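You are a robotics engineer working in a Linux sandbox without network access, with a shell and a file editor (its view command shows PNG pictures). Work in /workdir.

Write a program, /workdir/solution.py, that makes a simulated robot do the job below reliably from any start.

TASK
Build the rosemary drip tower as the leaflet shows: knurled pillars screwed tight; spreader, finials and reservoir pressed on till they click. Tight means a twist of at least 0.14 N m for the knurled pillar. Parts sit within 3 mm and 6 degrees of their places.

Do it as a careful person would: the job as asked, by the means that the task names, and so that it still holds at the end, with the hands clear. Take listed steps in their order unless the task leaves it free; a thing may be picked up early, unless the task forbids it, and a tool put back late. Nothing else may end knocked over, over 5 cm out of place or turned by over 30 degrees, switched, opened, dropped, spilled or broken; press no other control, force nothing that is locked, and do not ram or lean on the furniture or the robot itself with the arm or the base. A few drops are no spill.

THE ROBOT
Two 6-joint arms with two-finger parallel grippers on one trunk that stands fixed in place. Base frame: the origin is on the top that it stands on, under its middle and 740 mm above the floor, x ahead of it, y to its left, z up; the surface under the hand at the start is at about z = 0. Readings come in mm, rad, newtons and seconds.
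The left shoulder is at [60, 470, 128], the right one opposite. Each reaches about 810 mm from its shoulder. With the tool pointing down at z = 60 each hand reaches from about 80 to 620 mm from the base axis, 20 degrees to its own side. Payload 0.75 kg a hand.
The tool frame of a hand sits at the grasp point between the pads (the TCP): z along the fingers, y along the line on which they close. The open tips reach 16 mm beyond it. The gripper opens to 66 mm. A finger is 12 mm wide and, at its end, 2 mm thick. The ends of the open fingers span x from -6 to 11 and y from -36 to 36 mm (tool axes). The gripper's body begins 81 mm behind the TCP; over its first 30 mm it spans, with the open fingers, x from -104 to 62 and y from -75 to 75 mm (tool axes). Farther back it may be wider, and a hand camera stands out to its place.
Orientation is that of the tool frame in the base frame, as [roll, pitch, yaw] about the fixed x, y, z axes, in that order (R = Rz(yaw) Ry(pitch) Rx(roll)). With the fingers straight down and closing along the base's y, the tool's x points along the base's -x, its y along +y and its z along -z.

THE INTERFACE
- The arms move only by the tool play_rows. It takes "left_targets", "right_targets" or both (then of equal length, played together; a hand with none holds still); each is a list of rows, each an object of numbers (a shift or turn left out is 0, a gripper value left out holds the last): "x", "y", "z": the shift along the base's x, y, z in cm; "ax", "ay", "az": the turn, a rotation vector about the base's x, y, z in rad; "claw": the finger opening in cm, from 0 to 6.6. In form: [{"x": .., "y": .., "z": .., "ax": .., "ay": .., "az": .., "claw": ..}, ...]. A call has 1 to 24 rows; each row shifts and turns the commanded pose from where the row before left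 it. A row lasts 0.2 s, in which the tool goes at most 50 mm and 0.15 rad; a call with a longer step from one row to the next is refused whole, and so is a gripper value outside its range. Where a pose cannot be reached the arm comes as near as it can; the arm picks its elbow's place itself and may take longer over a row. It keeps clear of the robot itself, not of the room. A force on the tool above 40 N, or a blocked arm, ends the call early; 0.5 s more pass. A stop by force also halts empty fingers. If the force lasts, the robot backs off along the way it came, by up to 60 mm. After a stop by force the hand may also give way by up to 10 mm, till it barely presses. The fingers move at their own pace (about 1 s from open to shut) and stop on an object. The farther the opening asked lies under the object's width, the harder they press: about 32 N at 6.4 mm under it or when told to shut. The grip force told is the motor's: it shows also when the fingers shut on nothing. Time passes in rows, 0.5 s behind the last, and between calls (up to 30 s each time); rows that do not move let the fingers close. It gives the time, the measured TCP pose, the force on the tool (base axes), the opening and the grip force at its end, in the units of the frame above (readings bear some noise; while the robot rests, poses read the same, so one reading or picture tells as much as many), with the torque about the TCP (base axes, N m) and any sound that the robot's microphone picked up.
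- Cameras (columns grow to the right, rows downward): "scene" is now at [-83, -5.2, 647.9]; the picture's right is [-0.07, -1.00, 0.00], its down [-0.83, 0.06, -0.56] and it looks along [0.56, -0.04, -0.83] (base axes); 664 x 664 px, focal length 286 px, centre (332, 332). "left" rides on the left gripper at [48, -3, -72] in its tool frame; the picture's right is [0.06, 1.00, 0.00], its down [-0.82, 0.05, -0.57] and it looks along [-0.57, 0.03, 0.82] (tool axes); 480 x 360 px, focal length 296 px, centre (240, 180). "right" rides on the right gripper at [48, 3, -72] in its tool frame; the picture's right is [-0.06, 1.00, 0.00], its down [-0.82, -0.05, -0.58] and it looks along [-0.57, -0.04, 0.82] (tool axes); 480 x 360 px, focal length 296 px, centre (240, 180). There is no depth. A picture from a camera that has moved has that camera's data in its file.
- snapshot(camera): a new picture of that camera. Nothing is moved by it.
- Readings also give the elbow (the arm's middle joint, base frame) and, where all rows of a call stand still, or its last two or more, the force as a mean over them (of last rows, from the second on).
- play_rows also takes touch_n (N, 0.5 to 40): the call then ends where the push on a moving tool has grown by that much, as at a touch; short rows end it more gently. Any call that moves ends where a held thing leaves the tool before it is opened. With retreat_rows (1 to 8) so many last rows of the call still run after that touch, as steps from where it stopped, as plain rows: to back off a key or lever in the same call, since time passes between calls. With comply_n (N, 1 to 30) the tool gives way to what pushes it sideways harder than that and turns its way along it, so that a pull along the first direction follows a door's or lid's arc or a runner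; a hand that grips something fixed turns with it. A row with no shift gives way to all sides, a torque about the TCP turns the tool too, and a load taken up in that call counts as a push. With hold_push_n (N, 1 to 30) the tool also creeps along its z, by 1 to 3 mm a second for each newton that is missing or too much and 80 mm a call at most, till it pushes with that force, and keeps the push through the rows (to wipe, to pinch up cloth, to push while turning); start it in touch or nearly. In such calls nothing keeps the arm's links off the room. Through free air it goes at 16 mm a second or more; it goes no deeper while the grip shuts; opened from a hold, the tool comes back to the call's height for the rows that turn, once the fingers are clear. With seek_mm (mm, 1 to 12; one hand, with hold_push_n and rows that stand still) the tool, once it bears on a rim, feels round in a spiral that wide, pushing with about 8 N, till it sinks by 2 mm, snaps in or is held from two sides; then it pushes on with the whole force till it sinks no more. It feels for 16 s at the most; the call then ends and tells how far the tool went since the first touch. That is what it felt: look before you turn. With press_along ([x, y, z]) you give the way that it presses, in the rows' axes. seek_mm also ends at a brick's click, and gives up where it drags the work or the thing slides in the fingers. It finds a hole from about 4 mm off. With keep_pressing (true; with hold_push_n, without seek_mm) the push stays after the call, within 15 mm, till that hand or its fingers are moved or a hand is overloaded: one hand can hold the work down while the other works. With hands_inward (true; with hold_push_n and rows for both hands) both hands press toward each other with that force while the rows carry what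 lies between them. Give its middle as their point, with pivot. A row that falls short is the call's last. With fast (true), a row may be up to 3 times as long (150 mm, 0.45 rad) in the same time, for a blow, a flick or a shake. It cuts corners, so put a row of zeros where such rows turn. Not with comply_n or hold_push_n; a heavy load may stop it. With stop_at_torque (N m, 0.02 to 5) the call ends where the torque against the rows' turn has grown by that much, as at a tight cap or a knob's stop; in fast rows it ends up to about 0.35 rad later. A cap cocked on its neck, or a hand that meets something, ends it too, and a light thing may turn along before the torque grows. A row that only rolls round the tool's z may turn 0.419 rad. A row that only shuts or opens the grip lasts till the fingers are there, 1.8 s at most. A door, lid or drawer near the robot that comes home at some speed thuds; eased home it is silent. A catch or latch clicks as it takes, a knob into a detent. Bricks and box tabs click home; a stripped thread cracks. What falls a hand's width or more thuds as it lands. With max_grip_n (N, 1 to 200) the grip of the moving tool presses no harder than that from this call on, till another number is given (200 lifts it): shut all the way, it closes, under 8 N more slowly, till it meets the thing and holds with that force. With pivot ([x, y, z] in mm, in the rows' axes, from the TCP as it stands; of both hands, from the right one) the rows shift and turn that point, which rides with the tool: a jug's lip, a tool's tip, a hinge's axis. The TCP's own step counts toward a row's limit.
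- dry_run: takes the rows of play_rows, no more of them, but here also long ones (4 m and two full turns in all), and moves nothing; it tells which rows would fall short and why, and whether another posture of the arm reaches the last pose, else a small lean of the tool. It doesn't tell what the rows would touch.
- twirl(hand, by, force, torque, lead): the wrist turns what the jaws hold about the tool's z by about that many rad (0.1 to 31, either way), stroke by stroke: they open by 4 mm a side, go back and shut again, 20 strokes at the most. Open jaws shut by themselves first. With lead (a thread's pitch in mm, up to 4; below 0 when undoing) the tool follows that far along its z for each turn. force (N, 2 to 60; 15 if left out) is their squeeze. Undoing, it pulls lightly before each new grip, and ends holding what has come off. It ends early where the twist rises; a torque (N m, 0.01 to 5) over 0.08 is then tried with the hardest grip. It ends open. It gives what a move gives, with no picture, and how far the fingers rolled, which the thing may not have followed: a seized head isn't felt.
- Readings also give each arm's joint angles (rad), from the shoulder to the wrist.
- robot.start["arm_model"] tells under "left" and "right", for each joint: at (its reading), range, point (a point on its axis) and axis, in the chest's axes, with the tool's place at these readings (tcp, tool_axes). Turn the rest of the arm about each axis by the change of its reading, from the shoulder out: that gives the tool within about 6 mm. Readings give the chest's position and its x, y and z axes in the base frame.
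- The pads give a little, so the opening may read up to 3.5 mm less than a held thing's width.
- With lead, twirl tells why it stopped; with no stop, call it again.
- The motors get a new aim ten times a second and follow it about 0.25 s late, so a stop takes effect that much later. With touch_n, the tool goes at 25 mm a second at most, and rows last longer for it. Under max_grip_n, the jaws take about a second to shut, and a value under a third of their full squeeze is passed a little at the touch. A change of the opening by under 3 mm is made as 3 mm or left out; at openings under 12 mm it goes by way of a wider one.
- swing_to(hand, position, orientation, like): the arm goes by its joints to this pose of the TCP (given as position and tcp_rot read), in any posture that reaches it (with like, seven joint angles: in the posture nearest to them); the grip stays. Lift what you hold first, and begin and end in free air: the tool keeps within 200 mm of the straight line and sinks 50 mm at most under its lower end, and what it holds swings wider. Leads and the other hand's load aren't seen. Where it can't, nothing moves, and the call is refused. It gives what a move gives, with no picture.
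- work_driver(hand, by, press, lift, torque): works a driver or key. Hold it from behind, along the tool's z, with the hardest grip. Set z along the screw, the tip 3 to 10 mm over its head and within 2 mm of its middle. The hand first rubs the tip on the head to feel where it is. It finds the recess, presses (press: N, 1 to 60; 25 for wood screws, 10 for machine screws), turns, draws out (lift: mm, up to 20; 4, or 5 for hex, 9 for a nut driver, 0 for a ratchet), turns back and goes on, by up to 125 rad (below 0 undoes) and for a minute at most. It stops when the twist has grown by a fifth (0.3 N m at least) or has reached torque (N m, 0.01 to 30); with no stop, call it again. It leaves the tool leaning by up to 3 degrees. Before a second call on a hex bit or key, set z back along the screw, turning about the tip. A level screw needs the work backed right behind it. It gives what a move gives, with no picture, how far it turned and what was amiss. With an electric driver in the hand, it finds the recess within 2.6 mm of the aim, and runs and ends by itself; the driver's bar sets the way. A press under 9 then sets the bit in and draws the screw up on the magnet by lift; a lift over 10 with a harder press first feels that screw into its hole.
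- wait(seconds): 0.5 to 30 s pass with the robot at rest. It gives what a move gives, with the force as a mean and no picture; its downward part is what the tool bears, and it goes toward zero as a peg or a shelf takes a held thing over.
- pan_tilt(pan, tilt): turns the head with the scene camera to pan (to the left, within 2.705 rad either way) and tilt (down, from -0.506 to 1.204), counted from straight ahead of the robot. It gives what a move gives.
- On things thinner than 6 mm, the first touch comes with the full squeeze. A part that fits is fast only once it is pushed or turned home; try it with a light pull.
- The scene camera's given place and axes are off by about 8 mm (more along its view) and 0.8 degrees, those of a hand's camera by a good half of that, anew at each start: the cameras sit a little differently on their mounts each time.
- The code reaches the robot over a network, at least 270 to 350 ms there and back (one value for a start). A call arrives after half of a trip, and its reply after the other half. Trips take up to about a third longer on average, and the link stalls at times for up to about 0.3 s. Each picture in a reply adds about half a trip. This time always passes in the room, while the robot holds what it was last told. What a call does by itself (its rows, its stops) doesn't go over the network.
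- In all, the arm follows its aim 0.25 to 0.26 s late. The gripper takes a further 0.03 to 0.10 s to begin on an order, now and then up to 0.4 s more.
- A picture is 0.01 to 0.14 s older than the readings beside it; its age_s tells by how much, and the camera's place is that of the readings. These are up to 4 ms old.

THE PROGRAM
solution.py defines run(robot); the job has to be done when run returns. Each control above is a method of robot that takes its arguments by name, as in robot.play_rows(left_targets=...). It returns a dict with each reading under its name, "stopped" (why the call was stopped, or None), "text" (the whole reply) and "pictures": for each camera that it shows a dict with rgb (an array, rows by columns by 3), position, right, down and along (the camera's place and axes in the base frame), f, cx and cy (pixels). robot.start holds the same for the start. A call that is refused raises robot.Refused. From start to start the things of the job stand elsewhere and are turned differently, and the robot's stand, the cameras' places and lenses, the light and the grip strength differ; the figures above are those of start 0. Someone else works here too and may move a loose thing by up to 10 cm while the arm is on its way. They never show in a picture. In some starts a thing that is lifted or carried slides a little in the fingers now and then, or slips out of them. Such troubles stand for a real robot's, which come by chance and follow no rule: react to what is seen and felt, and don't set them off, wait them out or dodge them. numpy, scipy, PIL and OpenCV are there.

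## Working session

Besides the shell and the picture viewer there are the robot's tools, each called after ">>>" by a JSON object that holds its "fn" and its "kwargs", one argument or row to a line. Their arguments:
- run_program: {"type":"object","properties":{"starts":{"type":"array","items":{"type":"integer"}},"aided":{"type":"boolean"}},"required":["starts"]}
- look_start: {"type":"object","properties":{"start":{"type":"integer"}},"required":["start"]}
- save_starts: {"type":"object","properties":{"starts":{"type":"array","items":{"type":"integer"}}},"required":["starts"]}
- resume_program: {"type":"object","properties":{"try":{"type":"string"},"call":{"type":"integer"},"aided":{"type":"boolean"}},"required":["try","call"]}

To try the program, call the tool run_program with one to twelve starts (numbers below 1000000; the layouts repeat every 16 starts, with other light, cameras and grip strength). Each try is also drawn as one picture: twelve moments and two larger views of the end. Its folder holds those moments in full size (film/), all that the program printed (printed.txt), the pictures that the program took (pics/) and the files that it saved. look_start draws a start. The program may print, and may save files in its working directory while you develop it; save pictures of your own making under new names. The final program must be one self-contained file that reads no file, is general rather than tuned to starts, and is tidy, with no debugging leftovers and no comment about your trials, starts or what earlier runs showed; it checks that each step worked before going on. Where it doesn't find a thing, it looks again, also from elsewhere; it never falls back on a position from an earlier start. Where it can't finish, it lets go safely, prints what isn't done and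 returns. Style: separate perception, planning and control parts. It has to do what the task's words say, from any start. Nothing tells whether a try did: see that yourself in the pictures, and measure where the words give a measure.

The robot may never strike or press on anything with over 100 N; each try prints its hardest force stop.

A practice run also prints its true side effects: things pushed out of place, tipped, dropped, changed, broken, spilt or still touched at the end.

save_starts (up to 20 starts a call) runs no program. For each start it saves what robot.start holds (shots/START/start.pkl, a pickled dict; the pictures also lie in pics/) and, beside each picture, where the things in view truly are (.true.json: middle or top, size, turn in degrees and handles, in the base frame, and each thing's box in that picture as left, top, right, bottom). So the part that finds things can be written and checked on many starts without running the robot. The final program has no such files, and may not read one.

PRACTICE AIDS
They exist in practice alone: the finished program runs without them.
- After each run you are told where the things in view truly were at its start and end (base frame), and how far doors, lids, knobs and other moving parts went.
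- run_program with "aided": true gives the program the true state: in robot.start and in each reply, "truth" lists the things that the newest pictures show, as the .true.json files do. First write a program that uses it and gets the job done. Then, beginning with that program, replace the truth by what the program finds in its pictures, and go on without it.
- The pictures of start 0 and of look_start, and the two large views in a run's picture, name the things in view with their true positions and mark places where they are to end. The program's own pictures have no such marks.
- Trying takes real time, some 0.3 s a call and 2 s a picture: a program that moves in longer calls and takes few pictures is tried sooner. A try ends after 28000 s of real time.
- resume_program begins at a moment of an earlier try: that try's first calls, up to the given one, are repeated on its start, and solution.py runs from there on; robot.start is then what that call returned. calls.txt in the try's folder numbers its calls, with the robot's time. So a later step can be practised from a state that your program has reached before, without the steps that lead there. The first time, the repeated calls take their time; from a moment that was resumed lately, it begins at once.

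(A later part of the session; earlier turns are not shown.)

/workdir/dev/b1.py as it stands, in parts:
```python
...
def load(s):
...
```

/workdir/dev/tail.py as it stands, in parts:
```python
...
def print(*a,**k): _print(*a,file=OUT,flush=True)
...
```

View /workdir/runs/036_start58/film.png

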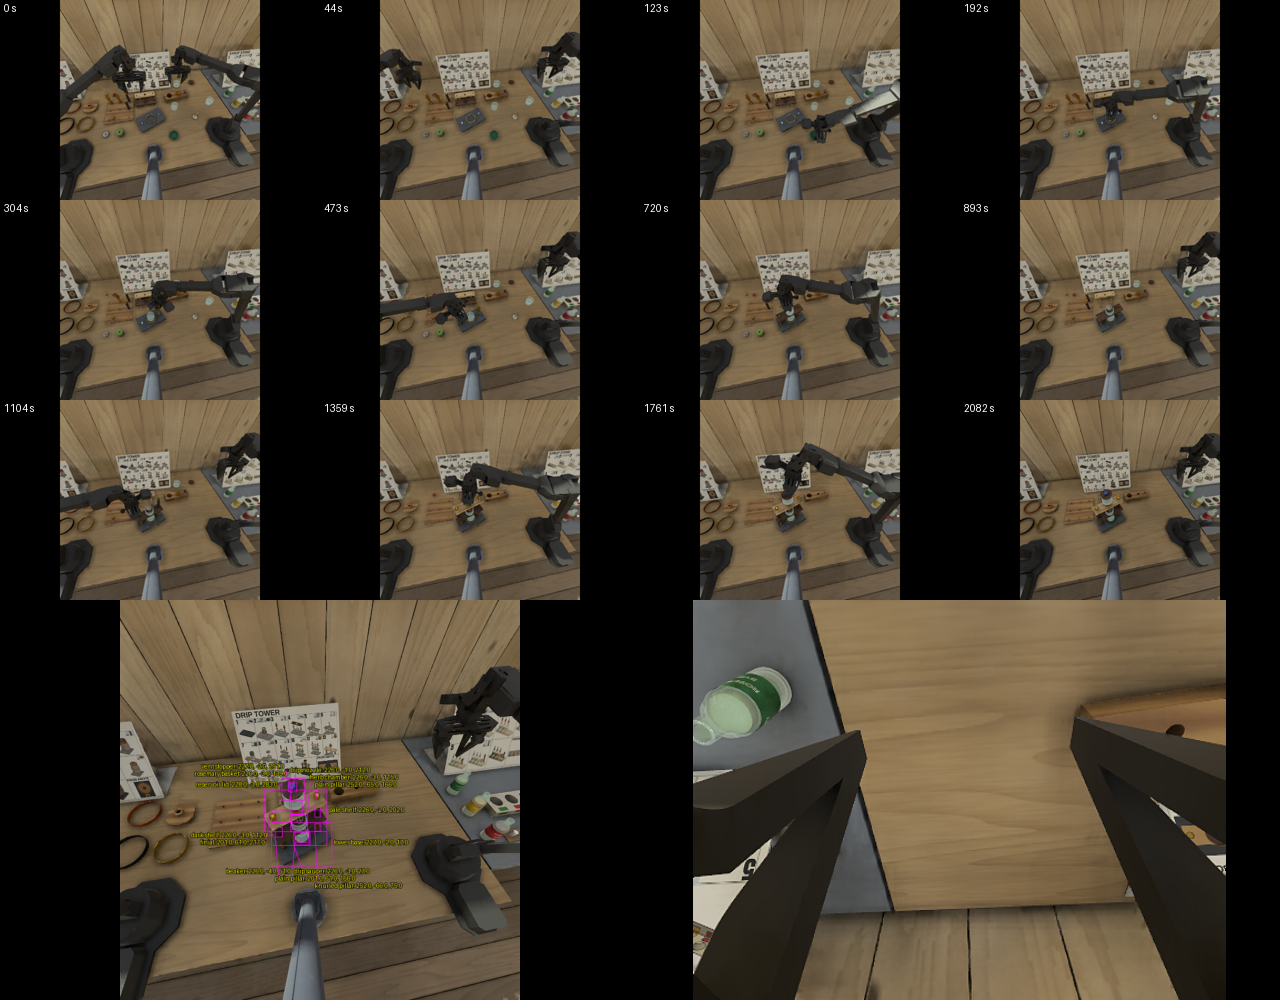

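```bash
cd /workdir && cat src/b_kit.py && cat src/i_control.py
```

```text
# ======================================================================================
# The kit: its shapes and colours
# ======================================================================================


def rod(paint, radius, bottom, top, bevel=0.0, at=(0, 0)):
    end = [(radius, top - bevel), (radius - bevel, top)] if bevel else [(radius, top)]
    return Lathe(paint, [(0, bottom), (radius, bottom), *end, (0, top)], at)


def tube(paint, inner, outer, bottom, top):
    return Lathe(paint, [(inner, bottom), (outer, bottom), (outer, top), (inner, top)], unseen=[0])


def cup(paint, inner, outer, floor, top):
    return Lathe(paint, [(0, 0), (outer, 0), (outer, top), (inner, top), (inner, floor), (0, floor)], unseen=[4])


def turned(paint, *outline, unseen=()):
    return Shape(Lathe(paint, outline, unseen=unseen))


def shelf(paint, hole):
    return Shape(Slab(paint, (-84.9, -27.9, 0), (84.9, 27.9, 8), [(0, 0, hole), (-SPAN, 0, 5.1), (SPAN, 0, 5.1)]))


SPAN = 68.0
PEGS = list(itertools.product((-75, 0, 75), (-70, 0, 70)))
DOME = [(9.35 * np.cos(a), 12.4 + 9.3 * np.sin(a)) for a in np.arange(6) * 15 * DEG]
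SHAPES = {
    "base": Shape(Slab("slate", (-94.3, -54.4, 0.5), (94.3, 54.4, 19.4)), tube("brass", 30.3, 33.8, 20, 24.5),
                  *[rod("steel", 3.8, 20, 33.5, 1.5, (x, 0)) for x in (-SPAN, SPAN)]),
    "saucer": Shape(cup("green", 25.6, 28.9, 4, 13.4)),
    "beaker": Shape(cup("glass", 21.7, 24.6, 3, 52)),
    "knurled pillar": turned("brass", (0, 0), (10.2, 0), (10.2, 15), (6.8, 15), (6.8, 61.6), (12, 61.6), (12, 87.5),
                             (11, 88.5), (4.3, 88.5), (4.3, 109), (3, 110.3), (0, 110.3)),
    "dark shelf": shelf("walnut", 20.7),
    "chamber": turned("glass", (0, 0), (5.7, 0), (17, 10.4), (20, 10.4), (20, 32.6), (26.1, 32.6), (26.1, 62.4),
                      (22.8, 62.4), (22.8, 35), (17, 35), (17, 13), (0, 13), unseen=[1, 2, 4, 8, 9, 10]),
    "filter": turned("steel", (0, 0), (15.8, 0), (15.8, 5), (4, 5), (4, 68), (2.3, 69.8), (0, 69.8), unseen=[3]),
    "basket": Shape(tube("leaf", 5, 21.4, 0, 37.3)),
    "spreader": Shape(tube("mesh", 4.7, 17.9, 0, 10)),
    "plain pillar": Shape(rod("black", 8.9, 0, 82), rod("brass", 4.3, 82, 100, 1.2)),
    "pale shelf": shelf("maple", 8.6),
    "finial": turned("brass", (0, 0), (9.35, 0), *DOME, (0, 21.7)),
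    "nozzle": turned("brass", (0, 0), (2, 0), (7.4, 8), (7.4, 17.5), (17.3, 17.5), (17.3, 28.5), (7.6, 28.5),
                     (7.6, 46.1), (6, 47.8), (0, 47.8)),
    "ring": Shape(tube("red", 8.05, 15.95, 0, 8)),
    "squeezed ring": Shape(tube("red", 7.9, 15.15, 0, 7.8)),
    "reservoir": Shape(Lathe("glass", [(7.5, 12.5), (28, 12.5), (28, 55), (25.1, 55), (25.1, 15.5), (7.5, 15.5)],
                             unseen=[0, 4, 5]), tube("brass", 7.5, 18.3, 0, 12.5)),
    "lid": turned("walnut", (5.65, 0), (24, 0), (24, 7), (28, 7), (28, 15.3), (5.65, 15.3), unseen=[0, 1]),
    "stopper": turned("blue", (0, 0), (4.5, 0), (4.7, 11.5), (9, 11.5), (9, 22.8), (7.4, 24.9), (0, 24.9)),
    "board": Shape(Slab("beech", (-100, -100, 0), (105, 100, 8)), *[rod("beech", 3.5, 8, 17, at=at) for at in PEGS]),
    "rack": Shape(Slab("beech", (-115, -30, 0), (85, 30, 40), [(-77, 0, 21), (0, 0, 8.5), (60, 0, 5.5)])),
    "rails": Shape(*[Slab("beech", (x - 5, -40, 0), (x + 5, 116, 12)) for x in (-45, 45)]),
    "leaflet": Shape(Slab("paper", (0, -210, 0), (2, 210, 298))),
    "pole": Shape(rod("grey", 56, 0, 78), rod("grey", 36, 78, 230)),
    "arm stand": Shape(rod("grey", 106, 0, 20), rod("grey", 75, 20, 150), Slab("grey", (-200, -55, 0), (0, 55, 85))),
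    "head": Shape(rod("grey", 1, -2, -1)),
}

# The height at which a part stands in its holder before the job.
HOLDER_HEIGHTS = {"knurled pillar": 8, "plain pillar": 8, "dark shelf": 12, "pale shelf": 12, "nozzle": 22, "stopper": 28.4}
HOLDERS = {"board", "rack", "rails"}
# Parts that are apt to land on their heads.
TOP_HEAVY = {"stopper"}


@dataclass(frozen=True)
class Step:
    """A part goes on its host with its foot at a height above the host's.

    The two fit closely over the last depth of the way, and loosely over the lead-in before that.
    A part that clicks home then goes on by its travel; a sleeve or a plug drags all the way.
    """
    kind: str
    host: str
    height: float
    depth: float
    lead_in: float = 0.0
    count: int = 1
    fit: str = "loose"
    travel: float = 0.0

    @property
    def drags(self):
        return self.fit in ("sleeve", "plug")


STEPS = (
    Step("saucer", "base", 20, 4.5),
    Step("beaker", "saucer", 4.8, 8.6),
    Step("knurled pillar", "base", 24, 9.5, count=2, fit="screw"),
    Step("dark shelf", "knurled pillar", 88.3, 22),
    Step("chamber", "dark shelf", -24.4, 22, lead_in=11),
    Step("filter", "chamber", 13.3, 23, lead_in=27),
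    Step("basket", "filter", 23, 47, fit="sleeve"),
    Step("spreader", "filter", 61.4, 8.5, fit="click", travel=1.5),
    Step("plain pillar", "knurled pillar", 96.3, 14, count=2),
    Step("pale shelf", "plain pillar", 82, 18),
    Step("finial", "plain pillar", 91.7, 8.5, count=2, fit="click", travel=1.5),
    Step("nozzle", "pale shelf", -10, 12, lead_in=6),
    Step("ring", "nozzle", 28.4, 19.2),
    Step("reservoir", "nozzle", 37.3, 10, fit="click", travel=1.5),
    Step("lid", "reservoir", 48, 7),
    Step("stopper", "lid", 3.8, 11.5, fit="plug"),
)
BASE_TOP, THREAD_PITCH = 20.0, 1.3
# The joints' play adds up toward the top of a stack. After these steps, some parts are brought so near to the base's
# axis; they are moved together, held by the first.
STACKS = {"spreader": (1.8, "spreader", "basket"), "reservoir": (1.3, "reservoir", "nozzle"),
          "stopper": (1.8, "reservoir", "lid", "stopper")}

# Where a part can be held: its width there, the place along it, and the height that the fingertips reach down to.
SHELF_HOLDS = [(55.8, x, -3) for x in (0, -27, 27, -62, 62)]
HOLDS = {"saucer": [(57.8, 0, 6.5)], "beaker": [(49.2, 0, 30)], "knurled pillar": [(24, 0, 66)],
         "dark shelf": SHELF_HOLDS, "chamber": [(52.2, 0, 40)], "filter": [(8, 0, 52)], "basket": [(42.8, 0, 29.5)],
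         "spreader": [(35.8, 0, 2.8)], "plain pillar": [(17.8, 0, 55), (17.8, 0, 32)], "pale shelf": SHELF_HOLDS,
         "finial": [(18.7, 0, 3)], "nozzle": [(14.6, 0, 31)], "ring": [(31.9, 0, 2)], "reservoir": [(56, 0, 28)],
         "lid": [(56, 0, 8.8)], "stopper": [(17.8, 0, 14.5)]}
# More holds, which serve to move a part that has toppled.
SIDE_HOLDS = {"knurled pillar": [(13.6, 0, 27)], "filter": [(8, 0, 37), (8, 0, 19)], "basket": [(42.8, 0, 13)],
              "plain pillar": [(17.8, 0, 12)], "nozzle": [(34.6, 0, 17.5)], "chamber": [(40, 0, 16)],
              "stopper": [(17.8, 0, 8.5)]}
# The holds and slants (degrees) with which the fingers keep clear of a fitted part's neighbours.
SHIFT_HOLDS = {"spreader": (HOLDS["spreader"][0], (0, 12, 24, 33, 41)), "reservoir": ((56, 0, 13), (56, 64, 72, -60, -70))}
# The squeeze, in N, for parts that a full grip would squash.
GENTLE_GRIPS = {"ring": 4}
# Where a part can be pressed from above: the fingers' opening, the height at which their tips come to rest,
# and the place across the tips (the tool's x) that bears.
PRESSES = {"basket": (24, 37.3, 7), "spreader": (18, 10, 6), "finial": (8, 20.8, 3.3), "reservoir": (38, 46.5, 3.3),
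           "stopper": (6, 24.9, 7.5)}

# Ranges of hue (degrees), saturation and brightness (percent) in a picture balanced on the table's wood.
WOOD = np.array([146.0, 120, 85])
ANY_HUE = (-60, 300)
PAINTS = {
    "slate": [(ANY_HUE, (0, 18), (16, 42))],
    "brass": [((32, 46), (72, 100), (25, 100)), ((40, 48), (60, 100), (60, 100)), ((44, 60), (35, 100), (82, 100))],
    "steel": [(ANY_HUE, (0, 26), (50, 100))],
    "mesh": [(ANY_HUE, (0, 26), (0, 100))],
    "green": [((125, 160), (30, 100), (5, 58)), ((85, 160), (28, 100), (5, 26))],
    "glass": [((50, 200), (3, 22), (57, 100))],
    "walnut": [((8, 24), (22, 55), (22, 42)), ((15, 28), (42, 70), (12, 26))],
    "maple": [((35, 43), (28, 48), (70, 95)), ((36, 41), (45, 56), (45, 75))],
    "leaf": [((68, 100), (36, 80), (22, 85)), ((48, 75), (42, 80), (12, 36))],
    "black": [(ANY_HUE, (0, 65), (0, 23))],
    "red": [((-6, 9), (60, 100), (22, 90))],
    "blue": [((210, 228), (40, 85), (15, 80))],
    "grey": [(ANY_HUE, (0, 30), (0, 80))],
    "paper": [(ANY_HUE, (0, 20), (55, 100))],
    "beech": [((25, 35), (42, 70), (28, 72))],
}


# ======================================================================================
# Control: moving soft arms with friction in their joints
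# ======================================================================================

# How stiff each joint is, in N mm / rad.
STIFFNESS = np.array([43, 265, 240, 15, 45, 10]) * 1000.0
ROW_NAMES, ROW_UNITS = ("x", "y", "z", "ax", "ay", "az"), np.repeat([0.1, 1], 3)
FULL_GRIP, LIGHT_GRIP, LIGHT_PUSH, FIRM_PUSH = 200, 12, 3.5, 14


def sag(q):
    """How far each joint's aim has to lie from a posture for the arm to bear its own weight there."""
    hand = np.sin(q[1] + q[2] + q[4] * np.cos(q[3]))
    forearm = np.sin(q[1] + q[2])
    elbow = 9 * forearm + 3 * hand
    return -np.array([0, 15.5 * np.sin(q[1] + 0.2) + elbow, elbow, 0, 4.3 * hand, 0]) / 1000


def band(q):
    """How far each joint's aim can lead before friction lets the joint follow."""
    return np.array([3.2, 3.9, 7.5, 2.8, 3.7, 2.8]) / 1000 + np.eye(6)[1] * 0.6 * abs(sag(q))


def ahead(q, move):
    """The aim that makes the joints end a move at the posture q."""
    return q + np.clip(2 * move, -0.8 * band(q), 0.8 * band(q))


@contextlib.contextmanager
def expecting_stop(cause):
    try:
        yield
    except Mishap as stop:
        if cause not in str(stop):
            raise


class Arm:
    """Moves one hand. Its lead is how far the joints' aims lie ahead of their readings, apart from the sag."""

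    def __init__(self, robot, world, hand):
        self.robot, self.world, self.hand, self.side = robot, world, hand, hand.side
        self.lead, self.load, self.clicks = np.zeros(6), None, 0
        self.note(robot.start)

    def note(self, reply):
        self.reply = reply
        self.clicks += any(sound in str(reply.get("heard")) for sound in ("click", "snap"))
        for side, hand in self.world.hands.items():
            self.world.move_hand(hand, joints_for(side, read_pose(reply, side)))
            hand.opening = reply[f"{side}_width"]

    def play(self, aims, **options):
        """Takes the joints' aims through the given postures, a row for each."""
        poses = forward(self.side, [q + sag(q) for q in (self.hand.q + self.lead, *aims)])
        rows = [dict(zip(ROW_NAMES, difference(b, a) * ROW_UNITS)) for a, b in zip(poses, poses[1:])]
        for first in range(0, len(rows), 24):
            self.send(rows[first:first + 24], aims[:first + 24][-1], **options)

    def send(self, rows, aim, **options):
        try:
            self.note(self.robot.play_rows(**{f"{self.side}_targets": rows}, **options))
        except self.robot.Refused as refusal:
            raise Mishap(str(refusal)) from refusal
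        trouble = self.reply["stopped"] or next((why for name, why in self.reply.items() if "out of reach" in name), None)
        self.lead = np.zeros(6) if trouble else aim - self.hand.q
        if trouble:
            raise Mishap(trouble)

    def open_to(self, opening, squeeze=FULL_GRIP):
        self.send([{"claw": opening / 10}], self.hand.q + self.lead, max_grip_n=squeeze)

    def await_fingers(self):
        for _ in range(8):
            before = self.hand.opening
            self.send([{}], self.hand.q + self.lead)
            if abs(self.hand.opening - before) < 0.4:
                break

    def shut_on(self, width, squeeze):
        """Tells whether the fingers shut on a thing of that width. Tips that drag on the table are eased off it."""
        self.open_to(0, squeeze)
        self.await_fingers()
        if self.hand.opening > width + 2.5:
            self.ease_off()
            self.await_fingers()
        return -4.5 < self.hand.opening - width < 2.5

    @property
    def release_opening(self):
        return min(self.hand.opening + 18, FULLY_OPEN)

    def let_go(self):
        """Stops pushing, opens the fingers and draws them back."""
        if self.load:
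            self.world.hand_over(self.load, None)
        self.load = None
        self.ease_off()
        self.open_to(self.release_opening)
        self.glide(backed(self.hand.pose, 35), 8)

    def follow(self, postures):
        """Goes through free air, where a joint that has moved must lead by about its band."""
        before = [self.hand.q, *postures]
        self.play([ahead(q, q - last) for q, last in zip(postures, before)])
        moved, limit = self.hand.q - before[-2], band(self.hand.q)
        self.lead += 0.4 * (abs(moved) > 0.003) * (np.sign(moved) * 0.9 * limit - self.lead)
        self.lead += 0.5 * (np.clip(self.lead, -limit, limit) - self.lead)

    def travel(self, T):
        """Goes to a pose by a planned route, easing in and out of each leg."""
        room = Room(self.world, self.hand, self.hand.opening, self.load)
        corners = [self.hand.q, *plan_route(room, self.hand.q, self.hand.readings_for(T))]
        postures = []
        for a, b in zip(corners, corners[1:]):
            for count in itertools.count(2):
                leg = a + np.outer(np.cumsum([0, 0.5, *[1] * (count - 2), 0.5]) / (count - 1), b - a)
                poses = forward(self.side, leg)
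                steps = np.array([difference(*pair) for pair in zip(poses, poses[1:])]).reshape(-1, 2, 3)
                if np.all(np.linalg.norm(steps, axis=2) < [34, 0.115]):
                    break
            postures.extend(leg[1:])
        self.follow(postures)

    def glide(self, T, stride=15):
        """Goes to a pose in a straight line."""
        step = difference(T, self.hand.pose)
        count = int(max(np.linalg.norm(step[:3]) / stride, np.linalg.norm(step[3:]) / 0.08)) + 1
        self.follow([self.posture_for(nudged(self.hand.pose, step * (k + 1) / count)) for k in range(count)])

    def posture_for(self, T):
        """The shoulder sticks the most, so where it would move but little, the other joints stand in for it."""
        q = self.hand.readings_for(T)
        lag, others = q[1] - self.hand.q[1], [0, 2, 3, 4, 5]
        if abs(lag) < 0.006:
            moves = jacobian(self.hand.frames_at(q), apply(T, self.tip)) * np.repeat([[1], [20]], 3, 0)
            q[others] += np.linalg.lstsq(moves[:, others], moves[:, 1] * lag, rcond=None)[0]
            q[1] -= lag
        return q

    @property
    def tip(self):
        """The held part's foot, or else the point between the pads, in the tool frame."""
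        return self.load.local[:3, 3] if self.load else PINCH

    def miss(self, goal):
        return apply(self.hand.pose, self.tip) - apply(goal, self.tip)

    def height_above(self, goal):
        return self.miss(goal)[2]

    def settle(self, goal, aside=0.6, height=1.0):
        """Steps to the goal again and again till the hand rests about that near to it."""
        for allowance in np.linspace(1, 1.8, 10):
            x, y, z = self.miss(goal)
            turn = np.linalg.norm(difference(goal, self.hand.pose)[3:])
            if max(np.hypot(x, y) / aside, abs(z) / height, turn / 0.012) < allowance:
                break
            self.glide(goal, 8)
            if self.height_above(goal) > 2 and self.reply[f"{self.side}_wrist_force"][2] > 19:
                raise Mishap("something is in the hand's way")

    def lower(self, goal, firm_below=0.0):
        """Feeds straight down to the goal, or till something bears the hand; gives its miss when it last sank.

        It leans on what resists only lightly, but below the given height ever more firmly.
        """
        miss = lowest = self.miss(goal)
        force, steer, stalls = 0.0, np.zeros(3), 0
        trace = []  # dev
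        while lowest[2] > 0:
            firm = 1.5 < lowest[2] < firm_below
            if stalls >= 4 and (force >= FIRM_PUSH or not firm):
                break
            q, give = self.posture_for(shifted(goal, steer + UP * max(miss[2] - 2, -1))), self.give(force)
            self.play([ahead(q, q + give * (force > 0) - self.hand.q) + give])
            sunk, miss = miss[2] - self.height_above(goal), self.miss(goal)
            force += (1.8 - sunk) * (1.1 if force > LIGHT_PUSH else 0.45)
            force = np.clip(force, -LIGHT_PUSH, FIRM_PUSH if firm else LIGHT_PUSH)
            steer = 0.75 * steer - 0.5 * miss * LEVEL * (force > LIGHT_PUSH)
            trace.append("%.1f,%.1f,%.1f/%.0f" % (*miss, force))  # dev
            lowest, stalls = (miss, 0) if miss[2] < lowest[2] - 0.6 else (lowest, stalls + (force > 0))
        say("      lower", *trace)
        return lowest

    def give(self, force):
        """How far the joints give under a downward push of the pads."""
        return jacobian(self.hand.frames_at(self.hand.q), apply(self.hand.pose, PINCH))[2] * -force / STIFFNESS

    def bear(self, goal, force):
        """Pushes straight down with a force, on the upright line through the goal."""
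        here, give = self.hand.readings_for(raised(goal, self.height_above(goal))), self.give(force)
        first, last = self.hand.q + self.lead, ahead(here, give) + give
        self.play(np.linspace(first, last, 3 + int(abs(last - first).max() / 0.02))[1:])

    def push(self, line, forces):
        """Bears down with one force after the other. The work sways toward the shoulder, so it steers against that."""
        aim = shifted(line, 1.6 * unit((line[:3, 3] - SHOULDER[self.side]) * LEVEL))
        for force in forces:
            self.bear(aim, force)
            aim = shifted(aim, -0.7 * self.miss(line) * LEVEL)
            yield force

    def roll(self, angle, **options):
        """Turns the last joint alone."""
        aim = self.hand.q + self.lead
        self.play(np.linspace(aim, aim + np.eye(6)[5] * angle, int(abs(angle) / 0.14) + 2)[1:], **options)

    def twist(self, angle, torque):
        """Rolls the hand, and tells whether the torque stopped it."""
        with expecting_stop("torque"):
            self.roll(angle, stop_at_torque=torque)
            return False
        return True

    def ease_off(self):
        """Ends a push. The joints' friction then turns about, which may read as too much force."""
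        with expecting_stop("force"):
            self.bear(self.hand.pose, 0)
```

```bash
cd /workdir; ls runs/036_start58/pics | grep png | sort -n | tail -75 | tr '\n' ' '; cat dev/mont.py
```

```text
1127_right.png 1131_left.png 1133_left.png 1148_left.png 1150_left.png 1152_left.png 1155_right.png 1157_right.png 1159_right.png 1163_left.png 1167_right.png 1169_right.png 1175_right.png 1178_right.png 1181_right.png 1196_right.png 1198_right.png 1201_right.png 1203_right.png 1210_right.png 1212_right.png 1215_right.png 1244_right.png 1246_right.png 1274_right.png 1276_right.png 1278_right.png 1284_right.png 1315_right.png 1317_right.png 1319_right.png 1322_left.png 1324_left.png 1326_left.png 1329_right.png 1331_right.png 1333_right.png 1337_left.png 1339_left.png 1353_left.png 1356_left.png 1358_left.png 1361_right.png 1363_right.png 1365_right.png 1369_left.png 1371_left.png 1385_left.png 1387_left.png 1389_left.png 1392_right.png 1394_right.png 1396_right.png 1401_left.png 1403_left.png 1417_left.png 1419_left.png 1421_left.png 1424_right.png 1426_right.png 1428_right.png 1433_left.png 1435_left.png 1454_left.png 1456_left.png 1458_left.png 1461_right.png 1463_right.png 1465_right.png 1468_left.png 1470_left.png 1473_left.png 1476_right.png 1478_right.png 1480_right.png import sys,cv2,numpy as np,os
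# mont.py out cols scale rot files...
out=sys.argv[1]; cols=int(sys.argv[2]); sc=float(sys.argv[3]); rot=int(sys.argv[4]); fs=sys.argv[5:]
ims=[]
for f in fs:
    im=cv2.imread(f)
    if rot: im=im[::-1,::-1].copy()
    im=cv2.resize(im,None,fx=sc,fy=sc,interpolation=cv2.INTER_CUBIC if sc>1 else cv2.INTER_AREA)
    cv2.putText(im,os.path.basename(f)[:-4],(3,14),0,0.45,(0,255,255),1)
    ims.append(im)
h=max(i.shape[0] for i in ims); w=max(i.shape[1] for i in ims)
rows=(len(ims)+cols-1)//cols
M=np.zeros((rows*h,cols*w,3),np.uint8)
for k,i in enumerate(ims): M[k//cols*h:k//cols*h+i.shape[0],k%cols*w:k%cols*w+i.shape[1]]=i
cv2.imwrite(out,M)
```

```bash
cd /workdir && cat src/g_sight.py && grep -n "class Seat" -A62 src/h_plan.py
```

```text
# ======================================================================================
# Perception: keeping the world in step with the pictures
# ======================================================================================

SURE, SEEN, FAINT, GONE = 0.6, 0.52, 0.36, 0.28
HEAD_DOUBT, BASE_DOUBT = covariance(9, 9, 0.015, 0.015), covariance(12, 0, 0, 0.03)
SEATED, PLAY = covariance(0.7, 0.4, 0.004, 0.004), covariance(0.8, 0, 0, 0)
# By how much things may have moved since they were last seen.
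JOSTLED, BASE_SLID, PART_SLID = covariance(1.5, 0, 0, 0.015), covariance(4, 0, 0, 0.05), covariance(6, 1, 0.01, 0.05)
ASKEW, FAR_ASKEW = covariance(2, 3, 0.08, 0.03), covariance(5, 7, 0.25, 0.05)
SEARCH_ORDER = ("dark shelf", "pale shelf", "plain pillar", "plain pillar", "knurled pillar", "knurled pillar",
                "stopper", "nozzle", "basket", "reservoir", "chamber", "beaker", "saucer", "lid", "ring",
                "finial", "finial", "spreader", "filter")
# Where the parts stand in their holders.
HOLDER_PLACES = {"board": [("plain pillar", 75, -70), ("plain pillar", 0, -70),
                           ("knurled pillar", 75, 0), ("knurled pillar", 75, 70)],
                 "rack": [("nozzle", 0, 0), ("stopper", 60, 0)],
                 "rails": [("dark shelf", 0, 0), ("pale shelf", 0, 76)]}


def slipped_poses(body):
    """Where a held part may be after it slid or swung between the pads."""
    tool = body.carrier.pose
    slid = [raised(body.pose, height) for height in (-7, -14, -21, 7, 14)]
    return slid + [tool @ pose(R=rot_y(a * DEG)) @ inverse(tool) @ body.pose for a in (-15, 15, -30, 30, -45, 45)]


class Sight:
    def __init__(self, robot, world):
        self.robot, self.world = robot, world
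        self.wood = dict.fromkeys((*SIDES, "scene"), WOOD)
        self.mounts, self.backdrop = {side: [] for side in SIDES}, []
        self.told_mounts = {side: inverse(Picture(robot.start["pictures"][side], WOOD).pose) @ read_pose(robot.start, side)
                            for side in SIDES}
        self.head = world.add("head", Picture(robot.start["pictures"]["scene"], WOOD).pose, HEAD_DOUBT)
        self.head.mount = np.eye(4)
        world.add("pole", np.eye(4), 0)
        for side in SIDES:
            world.add("arm stand", pose(SHOULDER[side] * LEVEL), 0)

    def turn_head(self, pan, tilt):
        self.robot.pan_tilt(pan=pan, tilt=tilt)
        self.world.put(self.head, Picture(self.robot.snapshot(camera="scene")["pictures"]["scene"], WOOD).pose, HEAD_DOUBT)

    def take(self, camera):
        shot = self.robot.snapshot(camera=camera)["pictures"][camera]
        self.wood[camera] = wood_colour(shot["rgb"], self.wood[camera])
        picture = Picture(shot, self.wood[camera])
        picture.holder = self.world.hands.get(camera, self.head)
        if camera in SIDES:
            self.note_fingers(picture, picture.holder)
        picture.pose = picture.holder.pose @ picture.holder.mount
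        return picture

    def note_fingers(self, picture, hand):
        """The first pictures of the open fingers tell how the camera sits on the hand."""
        self.world.move_hand(hand, joints_for(hand.side, picture.pose @ self.told_mounts[hand.side]))
        picture.q, mounts = hand.q, self.mounts[hand.side]
        if len(mounts) < 9 and (match := match_fingers(picture, forward(hand.side, hand.q), hand.opening)):
            mounts.append(inverse(match.pose) @ picture.pose)
            hand.mount = nudged(mounts[0], np.median([difference(mount, mounts[0]) for mount in mounts], 0))
        picture.pose = hand.mount
        for finger in finger_points(FINGER_COVER, hand.opening):
            picture.cover(finger)

    def match(self, picture, body, start, slack=0):
        picture.pose = picture.holder.pose @ picture.holder.mount
        M = lever(np.eye(3), body.pose[:3, 3] - body.middle)
        spread = self.world.doubt(body, picture.holder) + M @ (slack + np.zeros((6, 6))) @ M.T
        return match_shape(picture, body.shape, start, spread,
                           self.world.screens(picture, body.middle, body.shape.reach, body))

    def track(self, picture, body, *slacks):
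        """Learns from the body's match. It also tries whether the body has moved by as much as each slack."""
        match, change = self.match(picture, body, body.pose), None
        guesses = [(body.pose, slack) for slack in slacks]
        if slacks and body.carrier is picture.holder and match and match.support < SEEN:
            guesses += [(T, ASKEW) for T in slipped_poses(body)]
        for start, slack in guesses if match else ():
            moved = self.match(picture, body, start, slack)
            if moved and moved.share > 0.35 and moved.support > max(SEEN - 0.08, match.support + (0.03 if change else 0.08)):
                match, change = moved, (start, slack)
        if change:
            body.local = inverse(body.frame) @ change[0]
            self.world.loosen(body, change[1], pose(body.middle))
        if match and match.support > SEEN - 0.16 * match.share and match.count >= 20:
            self.world.learn_match(body, picture.holder, match)
            picture.pose = picture.holder.pose @ picture.holder.mount
        return match

    def in_view(self, picture, farthest):
        """The kit's parts that may show in a picture, those that look largest first."""
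        rated = []
        for body in self.world.present():
            depth = picture.depth(body.middle)
            size = picture.focal * body.shape.reach / depth
            inside = np.all(abs(picture.project(body.middle) - picture.centre) < picture.size / 2 + size / 2)
            if body.kind in (*SEARCH_ORDER, "base") and 30 < depth < farthest and inside:
                rated.append((size, body))
        return [body for _, body in sorted(rated, key=lambda pair: -pair[0])]

    def review(self, pictures, bodies=None):
        """Learns from pictures that were taken earlier, and gives each body's mean support in them."""
        now, matches = {hand: hand.q for hand in self.world.hands.values()}, {}
        for picture in pictures:
            if picture.holder in now:
                self.world.move_hand(picture.holder, picture.q)
            picture.pose = picture.holder.pose @ picture.holder.mount
            for body in self.in_view(picture, 520 if picture.holder in now else 1000):
                if (bodies is None or body in bodies) and (match := self.track(picture, body)):
                    matches.setdefault(body, []).append(match)
        for hand, q in now.items():
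            self.world.move_hand(hand, q)
        return {body: np.average([m.support for m in found], weights=[m.count for m in found])
                for body, found in matches.items()}

    def look(self, side, focus, *slacks):
        return self.study(self.take(side), focus, *slacks)

    def study(self, picture, focus, *slacks):
        """Learns from a fresh picture, and gives the match of the body in focus.

        Other things on the table that ought to show well and don't become doubtful; the tower is judged as a whole.
        """
        evidence = {}
        for body in [body for body in self.in_view(picture, 400) if body is not focus][:7]:
            match = self.track(picture, body, *[BASE_SLID] * (body.kind == "base"))
            if match and not body.root.carrier:
                evidence.setdefault(body.root, []).append((match.support, match.count * (1.6 if match.share > 0.6 else 1)))
        for thing, matches in evidence.items():
            supports, weights = np.transpose(matches)
            if weights.sum() > 65 and np.average(supports, weights=weights) < GONE / 2:
                thing.doubtful = True
        return self.track(picture, focus, *slacks)

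    def find(self, pictures, kind, floors, toppled=False, near=None):
        """The sightings of a kind at places that no known thing takes, the best first."""
        spots, backdrop = [], self.backdrop if near is None else []
        for floor in floors:
            places = (T for T in likely_places(self.world, pictures, kind, floor, backdrop)
                      if near is None or flat_distance(T[:3, 3], near) < 45
                      if floor < 5 or abs(self.world.floors(kind, T[:3, 3]) - floor).min() < 3)
            spots += [T for T in itertools.islice(places, 12 if toppled else 8)
                      if not any(np.linalg.norm((T - spot)[:3, 3]) < 9 for spot in spots)]
        found = [sighting_at(self.world, pictures, kind, spot, toppled) for spot in spots]
        found = [s for s in found if s.support and not any(clashes(s, body) for body in self.world.present())]
        return sorted((s for s in found if not is_mirage(self.world, backdrop, s)), key=lambda s: -s.support)

    def keep_backdrop(self, pictures):
        """Keeps pictures with all parts blanked out, to tell later on what is new on the table."""
        for picture, body in itertools.product(pictures, self.world.present()):
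            corners = apply(body.pose, np.vstack([solid.corners for solid in body.shape.solids]))
            corners += 3 * unit(corners - body.middle)
            if body.kind in (*SEARCH_ORDER, "base") and picture.depth(corners).min() > 20:
                picture.cover(corners[cv2.convexHull(np.float32(picture.project(corners)), returnPoints=False)[:, 0]])
        self.backdrop = pictures

    def reconsider(self, pictures, body, rivals):
        """The sighting that the pictures support best: at the body's own pose, or else near a rival pose."""
        views = best_views(self.world, pictures, body.middle, body.shape.reach, body)
        own = weigh(views, body.kind, body.pose, SEATED)
        others = [weigh(views, body.kind, T, FAR_ASKEW) for T in rivals]
        say("  reconsider", *[f"{s.support:.2f} {difference(s.pose, body.pose)[:3]} {tilt_of(s.pose) / DEG:.0f}" for s in [own, *others]])
        return max([own, *others], key=lambda sighting: sighting.support + 0.06 * (sighting is own))

    def measure(self, pictures, body):
        """The body's pose as these pictures alone have it."""
        views = best_views(self.world, pictures, body.middle, body.shape.reach, body)
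        sighting = body
        for _ in range(2):
            sighting = weigh(views, body.kind, sighting.pose, ASKEW)
            say("  lean", len(views), round(sighting.support, 2), sighting.pose[:2, 2] / DEG, difference(sighting.pose, body.pose)[:3], [t["tilt"] for t in self.robot.last.get("truth") or [] if "stopper" in t["name"]])
        return sighting

    def review_tower(self, pictures, base):
        """Reviews the tower's parts, each of which may have shifted within its play."""
        tower = [body for body in self.world.present() if body.root is base]
        for body in tower:
            if body.kind != "knurled pillar":
                self.world.loosen(body, JOSTLED if body is base else PLAY)
        return self.review(pictures, tower)

    def find_base(self, picture):
        found = self.find([picture], "base", [0])
        if found and found[0].support > FAINT:
            return self.world.add("base", on_table(found[0].pose), BASE_DOUBT)

    def find_tower(self, pictures, base):
        """Tries the base, with all that stands on it, where it was and at each likely place; tells whether it shows."""
        before, found = base.pose, []
        base.lost = True
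        spots = [before, *itertools.islice(likely_places(self.world, pictures, "base", 0, self.backdrop), 4)]
        base.lost = False
        for spot in spots:
            base.local = nearest_spin("base", spot, before)
            for spread in (covariance(10, 1, 0.002, 0.1), BASE_SLID):
                views = best_views(self.world, pictures, base.middle, base.shape.reach, base)
                sighting = weigh(views, "base", base.pose, spread)
                base.local = on_table(sighting.pose)
            found.append(sighting)
        say("  tower", *[f"{s.middle} {s.support:.2f}" for s in found])
        base.local, best = before, max(found, key=lambda sighting: sighting.support)
        if best.support > GONE - 0.08:
            self.world.put(base, on_table(best.pose), BASE_SLID)
        return not base.doubtful

    def find_leaflet(self, picture):
        """The leaflet is the sheet of paper nearest to straight ahead; its lower edge rests on the table."""
        paper = cv2.morphologyEx(np.uint8(likeness(picture.rgb, "paper") > 0.5), cv2.MORPH_CLOSE, np.ones((3, 3)))
        paper = cv2.morphologyEx(np.uint8(ndimage.binary_fill_holes(paper)), cv2.MORPH_OPEN, np.ones((25, 25)))
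        feet = []
        for contour in cv2.findContours(paper, cv2.RETR_EXTERNAL, cv2.CHAIN_APPROX_NONE)[0]:
            middle = picture.on_level(contour[:, 0].mean(0), 135)
            if cv2.contourArea(contour) > 4000 and middle[0] > 300:
                feet.append((middle[0] - 78, middle[1], 0))
        if feet:
            T = pose(min(feet, key=lambda foot: abs(foot[1])), rot_y(30 * DEG))
            match = match_shape(picture, SHAPES["leaflet"], T, covariance(25, 1, 0.01, 0.02))
            return self.world.add("leaflet", match.pose if match else T, covariance(12, 1, 0.01, 0.02))

    def add_holders(self):
        """Puts each holder under those of its parts that have been found."""
        for holder, places in HOLDER_PLACES.items():
            pairs = [(np.array([x, y, 0]), body.pose[:3, 3] * LEVEL)
                     for kind, x, y in places for body in self.world.all_of(kind)]
            guesses = [pose(there, rot_z(heading_of(yonder - there) - heading_of(b - a))) @ pose(-a)
                       for (a, there), (b, yonder) in itertools.combinations(pairs, 2)
                       if flat_distance(a, b) > 1 and abs(flat_distance(a, b) - flat_distance(there, yonder)) < 6]
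            if guesses and not self.world.all_of(holder):
                self.world.add(holder, min(guesses, key=lambda T: sum(min(flat_distance(apply(T, a), there), 10)
                                                                      for a, there in pairs)), 0)

    def take_stock(self, pictures):
        """Adds all parts to the world; those that no picture shows well count as lost."""
        missed = []
        for kinds in (SEARCH_ORDER[:8], SEARCH_ORDER[8:]):
            new = []
            for kind in kinds:
                found = self.find(pictures, kind, [HOLDER_HEIGHTS.get(kind, 2)])
                if found and found[0].support > SEEN:
                    new.append(self.world.add(kind, *self.settled(found[0])))
                    new[-1].doubtful = found[0].support < SURE or self.world.doubt(new[-1])[2, 2] > 0.5
                else:
                    missed.append(kind)
            self.review(pictures, new)
            self.add_holders()
        for kind in missed:
            self.world.add(kind, np.eye(4), 0).lost = True

    def settled(self, sighting):
        """The pose and covariance of a sighted part, stood on the floor that it is about level with."""
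        T, shape = sighting.pose, SHAPES[sighting.kind]
        floors = self.world.floors(sighting.kind, sighting.middle)
        if tilt_of(T) < 9 * DEG:
            T = upright(pose(sighting.middle, T[:3, :3])) @ pose(-shape.middle)
        rises = floors - min(apply(T, solid.corners)[:, 2].min() for solid in shape.solids)
        rise, level = rises[abs(rises).argmin()], tilt_of(T) < 0.01
        rests = abs(rise) < 5
        return raised(T, rise * rests), covariance(4, (0.2 if level else 1) if rests else 3, 0.002 if level else 0.08,
                                                   0 if level and shape.round else 0.08)


273:class Seat:
274-    """Where a step's part belongs: on one host, or midway on two."""
275-
276-    def __init__(self, step, hosts, along=0.0):
277-        self.step, self.hosts, self.along, self.base = step, hosts, along, hosts[0].root
278-        self.carrier = hosts[0] if len(hosts) == 1 else self.base
279-        self.clearing = step.depth + step.lead_in + 15
280-
281-    @property
282-    def pose(self):
283-        mouths = [apply(host.pose, (self.along, 0, self.step.height + self.step.depth)) for host in self.hosts]
284-        return pose(np.mean(mouths, 0) - UP * self.step.depth, rot_z(heading_of(mouths[-1] - mouths[0])))
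285-
286-    def is_blocked_by(self, body):
287-        return np.linalg.norm((body.pose - self.pose)[:3, 3]) < 30
288-
289-    def holds(self, body):
290-        """Whether a part sits in the seat, or, if it drags, needs but a push."""
291-        x, y, z = (body.pose - self.pose)[:3, 3]
292-        high, askew = (self.step.depth - 2, 15 * DEG) if self.step.drags else (2.2, 4.5 * DEG)
293-        return np.hypot(x, y) < 3.5 and z < high and tilt_of(body.pose) < askew
294-
295-
296-class Guess:
297-    """Where, around its expected place, an opening may still be after the tries that missed it."""
298-
299-    CELL, CATCH = 0.25, 0.8
300-    OFFSETS = np.moveaxis(np.mgrid[-20:21, -20:21], 0, -1) * CELL
301-
302-    def __init__(self, likeliest):
303-        self.chance = (1 + ((self.OFFSETS - likeliest[:2]) ** 2).sum(2) / 3) ** -2
304-
305-    def missed(self, offset):
306-        self.chance *= 1 - 0.85 * np.exp(-((self.OFFSETS - offset[:2]) ** 2).sum(2) / (2 * self.CATCH ** 2))
307-
308-    def best(self):
309-        caught = ndimage.gaussian_filter(self.chance, self.CATCH / self.CELL, mode="constant")
310-        return np.r_[self.OFFSETS.reshape(-1, 2)[caught.argmax()], 0]
311-
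312-
313-def plan_twist(world, pillar):
314-    """The hand that best stands upright over a pillar, and its pose in the pillar's frame with the wrist wound back."""
315-    options = []
316-    for hand in world.hands.values():
317-        q = hand.readings_for(pose(apply(pillar.pose, UP * (HOLDS[pillar.kind][0][2] + FINGERTIPS)), FINGERS_DOWN))
318-        options.append((strain(q * [1, 1, 1, 1, 1, 0]), hand, inverse(pillar.pose) @ hand.pose_at(np.r_[q[:5], -2.6])))
319-    cost, hand, grip = min(options, key=lambda option: option[0])
320-    if cost == np.inf:
321-        raise Mishap("no hand can stand over the pillar")
322-    return hand, grip
323-
324-
325-def plan_shift(world, body):
326-    """The best way to take hold of a fitted part, or None."""
327-    hold, slants = SHIFT_HOLDS[body.kind]
328-    options = []
329-    for hand, grip in itertools.product(world.hands.values(), [grip_of(hold, degrees) for degrees in slants]):
330-        room = Room(world, hand, grip.opening, but=[body])
331-        cost, tool = best_stop(room, upright(body.pose) @ spins(body.kind) @ grip.tool, 3)
332-        if cost < np.inf:
333-            options.append(Carry(hand, grip, tool, tool, cost + grip.cost))
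334-    return min(options, key=lambda carry: carry.cost, default=None)
335-
```

```bash
cd /workdir/runs/036_start58/pics && python ../../../dev/mont.py /tmp/m.jpg 4 0.8 0 1175_right.png 1181_right.png 1196_right.png 1198_right.png 1212_right.png 1215_right.png 1244_right.png 1246_right.png 1274_right.png 1276_right.png 1278_right.png 1284_right.png 1315_right.png 1317_right.png 1319_right.png 1322_left.png 1337_left.png 1339_left.png 1371_left.png 1435_left.png
```

```text
(no output)
```

View /tmp/m.jpg

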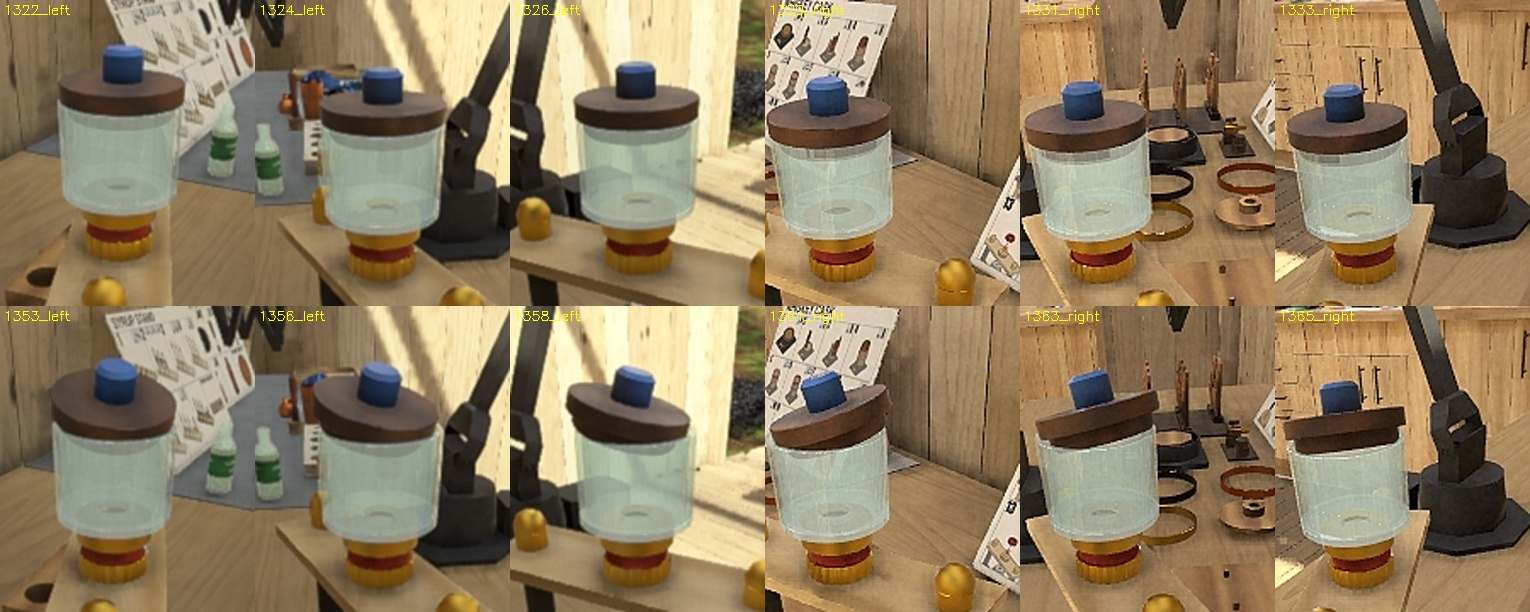

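```bash
cd /workdir; cd runs/036_start58; sed -n 1265,1312p calls.txt | tr '\n' ';'; echo; cat pics/1339_left.json | head -c 600; echo; python - <<'E'
import json,numpy as np
np.set_printoptions(precision=2,suppress=True)
for n in ('1333_right','1337_left','1339_left','1353_left','1356_left','1358_left','1369_left','1371_left','1401_left','1403_left','1433_left','1435_left'):
    j=json.load(open(f'pics/{n}.json')); print(n,{k:np.array(v) for k,v in j.items() if k in('position','along','right')})
import cv2
ims=[]
for n in ('1322_left','1324_left','1326_left','1329_right','1331_right','1333_right','1353_left','1356_left','1358_left','1361_right','1363_right','1365_right'):
    im=cv2.imread(f'pics/{n}.png')[::-1,::-1][0:180,170:320]; im=cv2.resize(im,None,fx=1.7,fy=1.7,interpolation=cv2.INTER_CUBIC); cv2.putText(im,n,(3,14),0,0.45,(0,255,255),1); ims.append(im)
cv2.imwrite('/tmp/m.jpg',np.vstack([np.hstack(ims[:6]),np.hstack(ims[6:])]))
E
```

```text
1265 1815.4 s snapshot;1266 1817.8 s play_rows;1267 1818.1 s snapshot;1268 1824.3 s play_rows;1269 1829.5 s play_rows;1270 1830.5 s play_rows;1271 1830.8 s snapshot;1272 1832.8 s play_rows;1273 1833.1 s snapshot;1274 1834.9 s play_rows;1275 1835.9 s play_rows;1276 1836.9 s play_rows;1277 1837.9 s play_rows;1278 1839.7 s play_rows;1279 1840.7 s play_rows;1280 1841.8 s play_rows;1281 1842.8 s play_rows;1282 1843.8 s play_rows;1283 1844.8 s play_rows;1284 1846.0 s play_rows;1285 1847.8 s play_rows;1286 1851.7 s play_rows;1287 1852.0 s snapshot;1288 1854.3 s play_rows;1289 1854.6 s snapshot;1290 1857.0 s play_rows;1291 1857.3 s snapshot;1292 1862.7 s play_rows;1293 1866.3 s play_rows;1294 1866.6 s snapshot;1295 1868.9 s play_rows;1296 1869.2 s snapshot;1297 1871.6 s play_rows;1298 1871.9 s snapshot;1299 1878.1 s play_rows;1300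 1883.3 s play_rows;1301 1884.3 s play_rows;1302 1884.6 s snapshot;1303 1886.6 s play_rows;1304 1886.9 s snapshot;1305 1888.8 s play_rows;1306 1889.8 s play_rows;1307 1890.8 s play_rows;1308 1891.9 s play_rows;1309 1893.7 s play_rows;1310 1894.7 s play_rows;1311 1895.7 s play_rows;1312 1896.7 s play_rows;
{"position": [219.8, 111.7, 268.3], "right": [0.9928, 0.0644, -0.1008], "down": [0.1007, 0.0036, 0.9949], "along": [0.0644, -0.9979, -0.003], "f": 296.3, "cx": 240.0, "cy": 180.0, "age_s": 0.09}
1333_right {'position': array([ 373.8, -192.6,  341.6]), 'right': array([-0.82, -0.57,  0.02]), 'along': array([-0.48,  0.66, -0.58])}
1337_left {'position': array([221.5, 132.2, 284.8]), 'right': array([ 0.99,  0.07, -0.1 ]), 'along': array([ 0.07, -1.  ,  0.  ])}
1339_left {'position': array([219.8, 111.7, 268.3]), 'right': array([ 0.99,  0.06, -0.1 ]), 'along': array([ 0.06, -1.  , -0.  ])}
1353_left {'position': array([115.8, 205.6, 341.1]), 'right': array([ 0.86,  0.51, -0.03]), 'along': array([ 0.4 , -0.72, -0.57])}
1356_left {'position': array([246.9, 232.8, 338.1]), 'right': array([ 1.  , -0.04, -0.02]), 'along': array([-0.04, -0.82, -0.57])}
1358_left {'position': array([372.2, 186.7, 338.4]), 'right': array([ 0.82, -0.58, -0.02]), 'along': array([-0.48, -0.66, -0.57])}
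1369_left {'position': array([219.9, 136.7, 286.6]), 'right': array([ 0.99,  0.07, -0.1 ]), 'along': array([ 0.07, -1.  ,  0.01])}
1371_left {'position': array([220.3, 114.7, 267.3]), 'right': array([ 0.99,  0.07, -0.1 ]), 'along': array([ 0.07, -1.  ,  0.  ])}
1401_left {'position': array([125.6,  90.5, 291.7]), 'right': array([ 0.64,  0.76, -0.12]), 'along': array([ 0.77, -0.64,  0.04])}
1403_left {'position': array([138.5,  76. , 271.2]), 'right': array([ 0.64,  0.76, -0.11]), 'along': array([ 0.76, -0.64,  0.03])}
1433_left {'position': array([123.7,  87.6, 290. ]), 'right': array([ 0.64,  0.76, -0.11]), 'along': array([ 0.76, -0.65,  0.03])}
1435_left {'position': array([139.7,  75.1, 273.4]), 'right': array([ 0.65,  0.75, -0.11]), 'along': array([ 0.76, -0.65,  0.03])}
```

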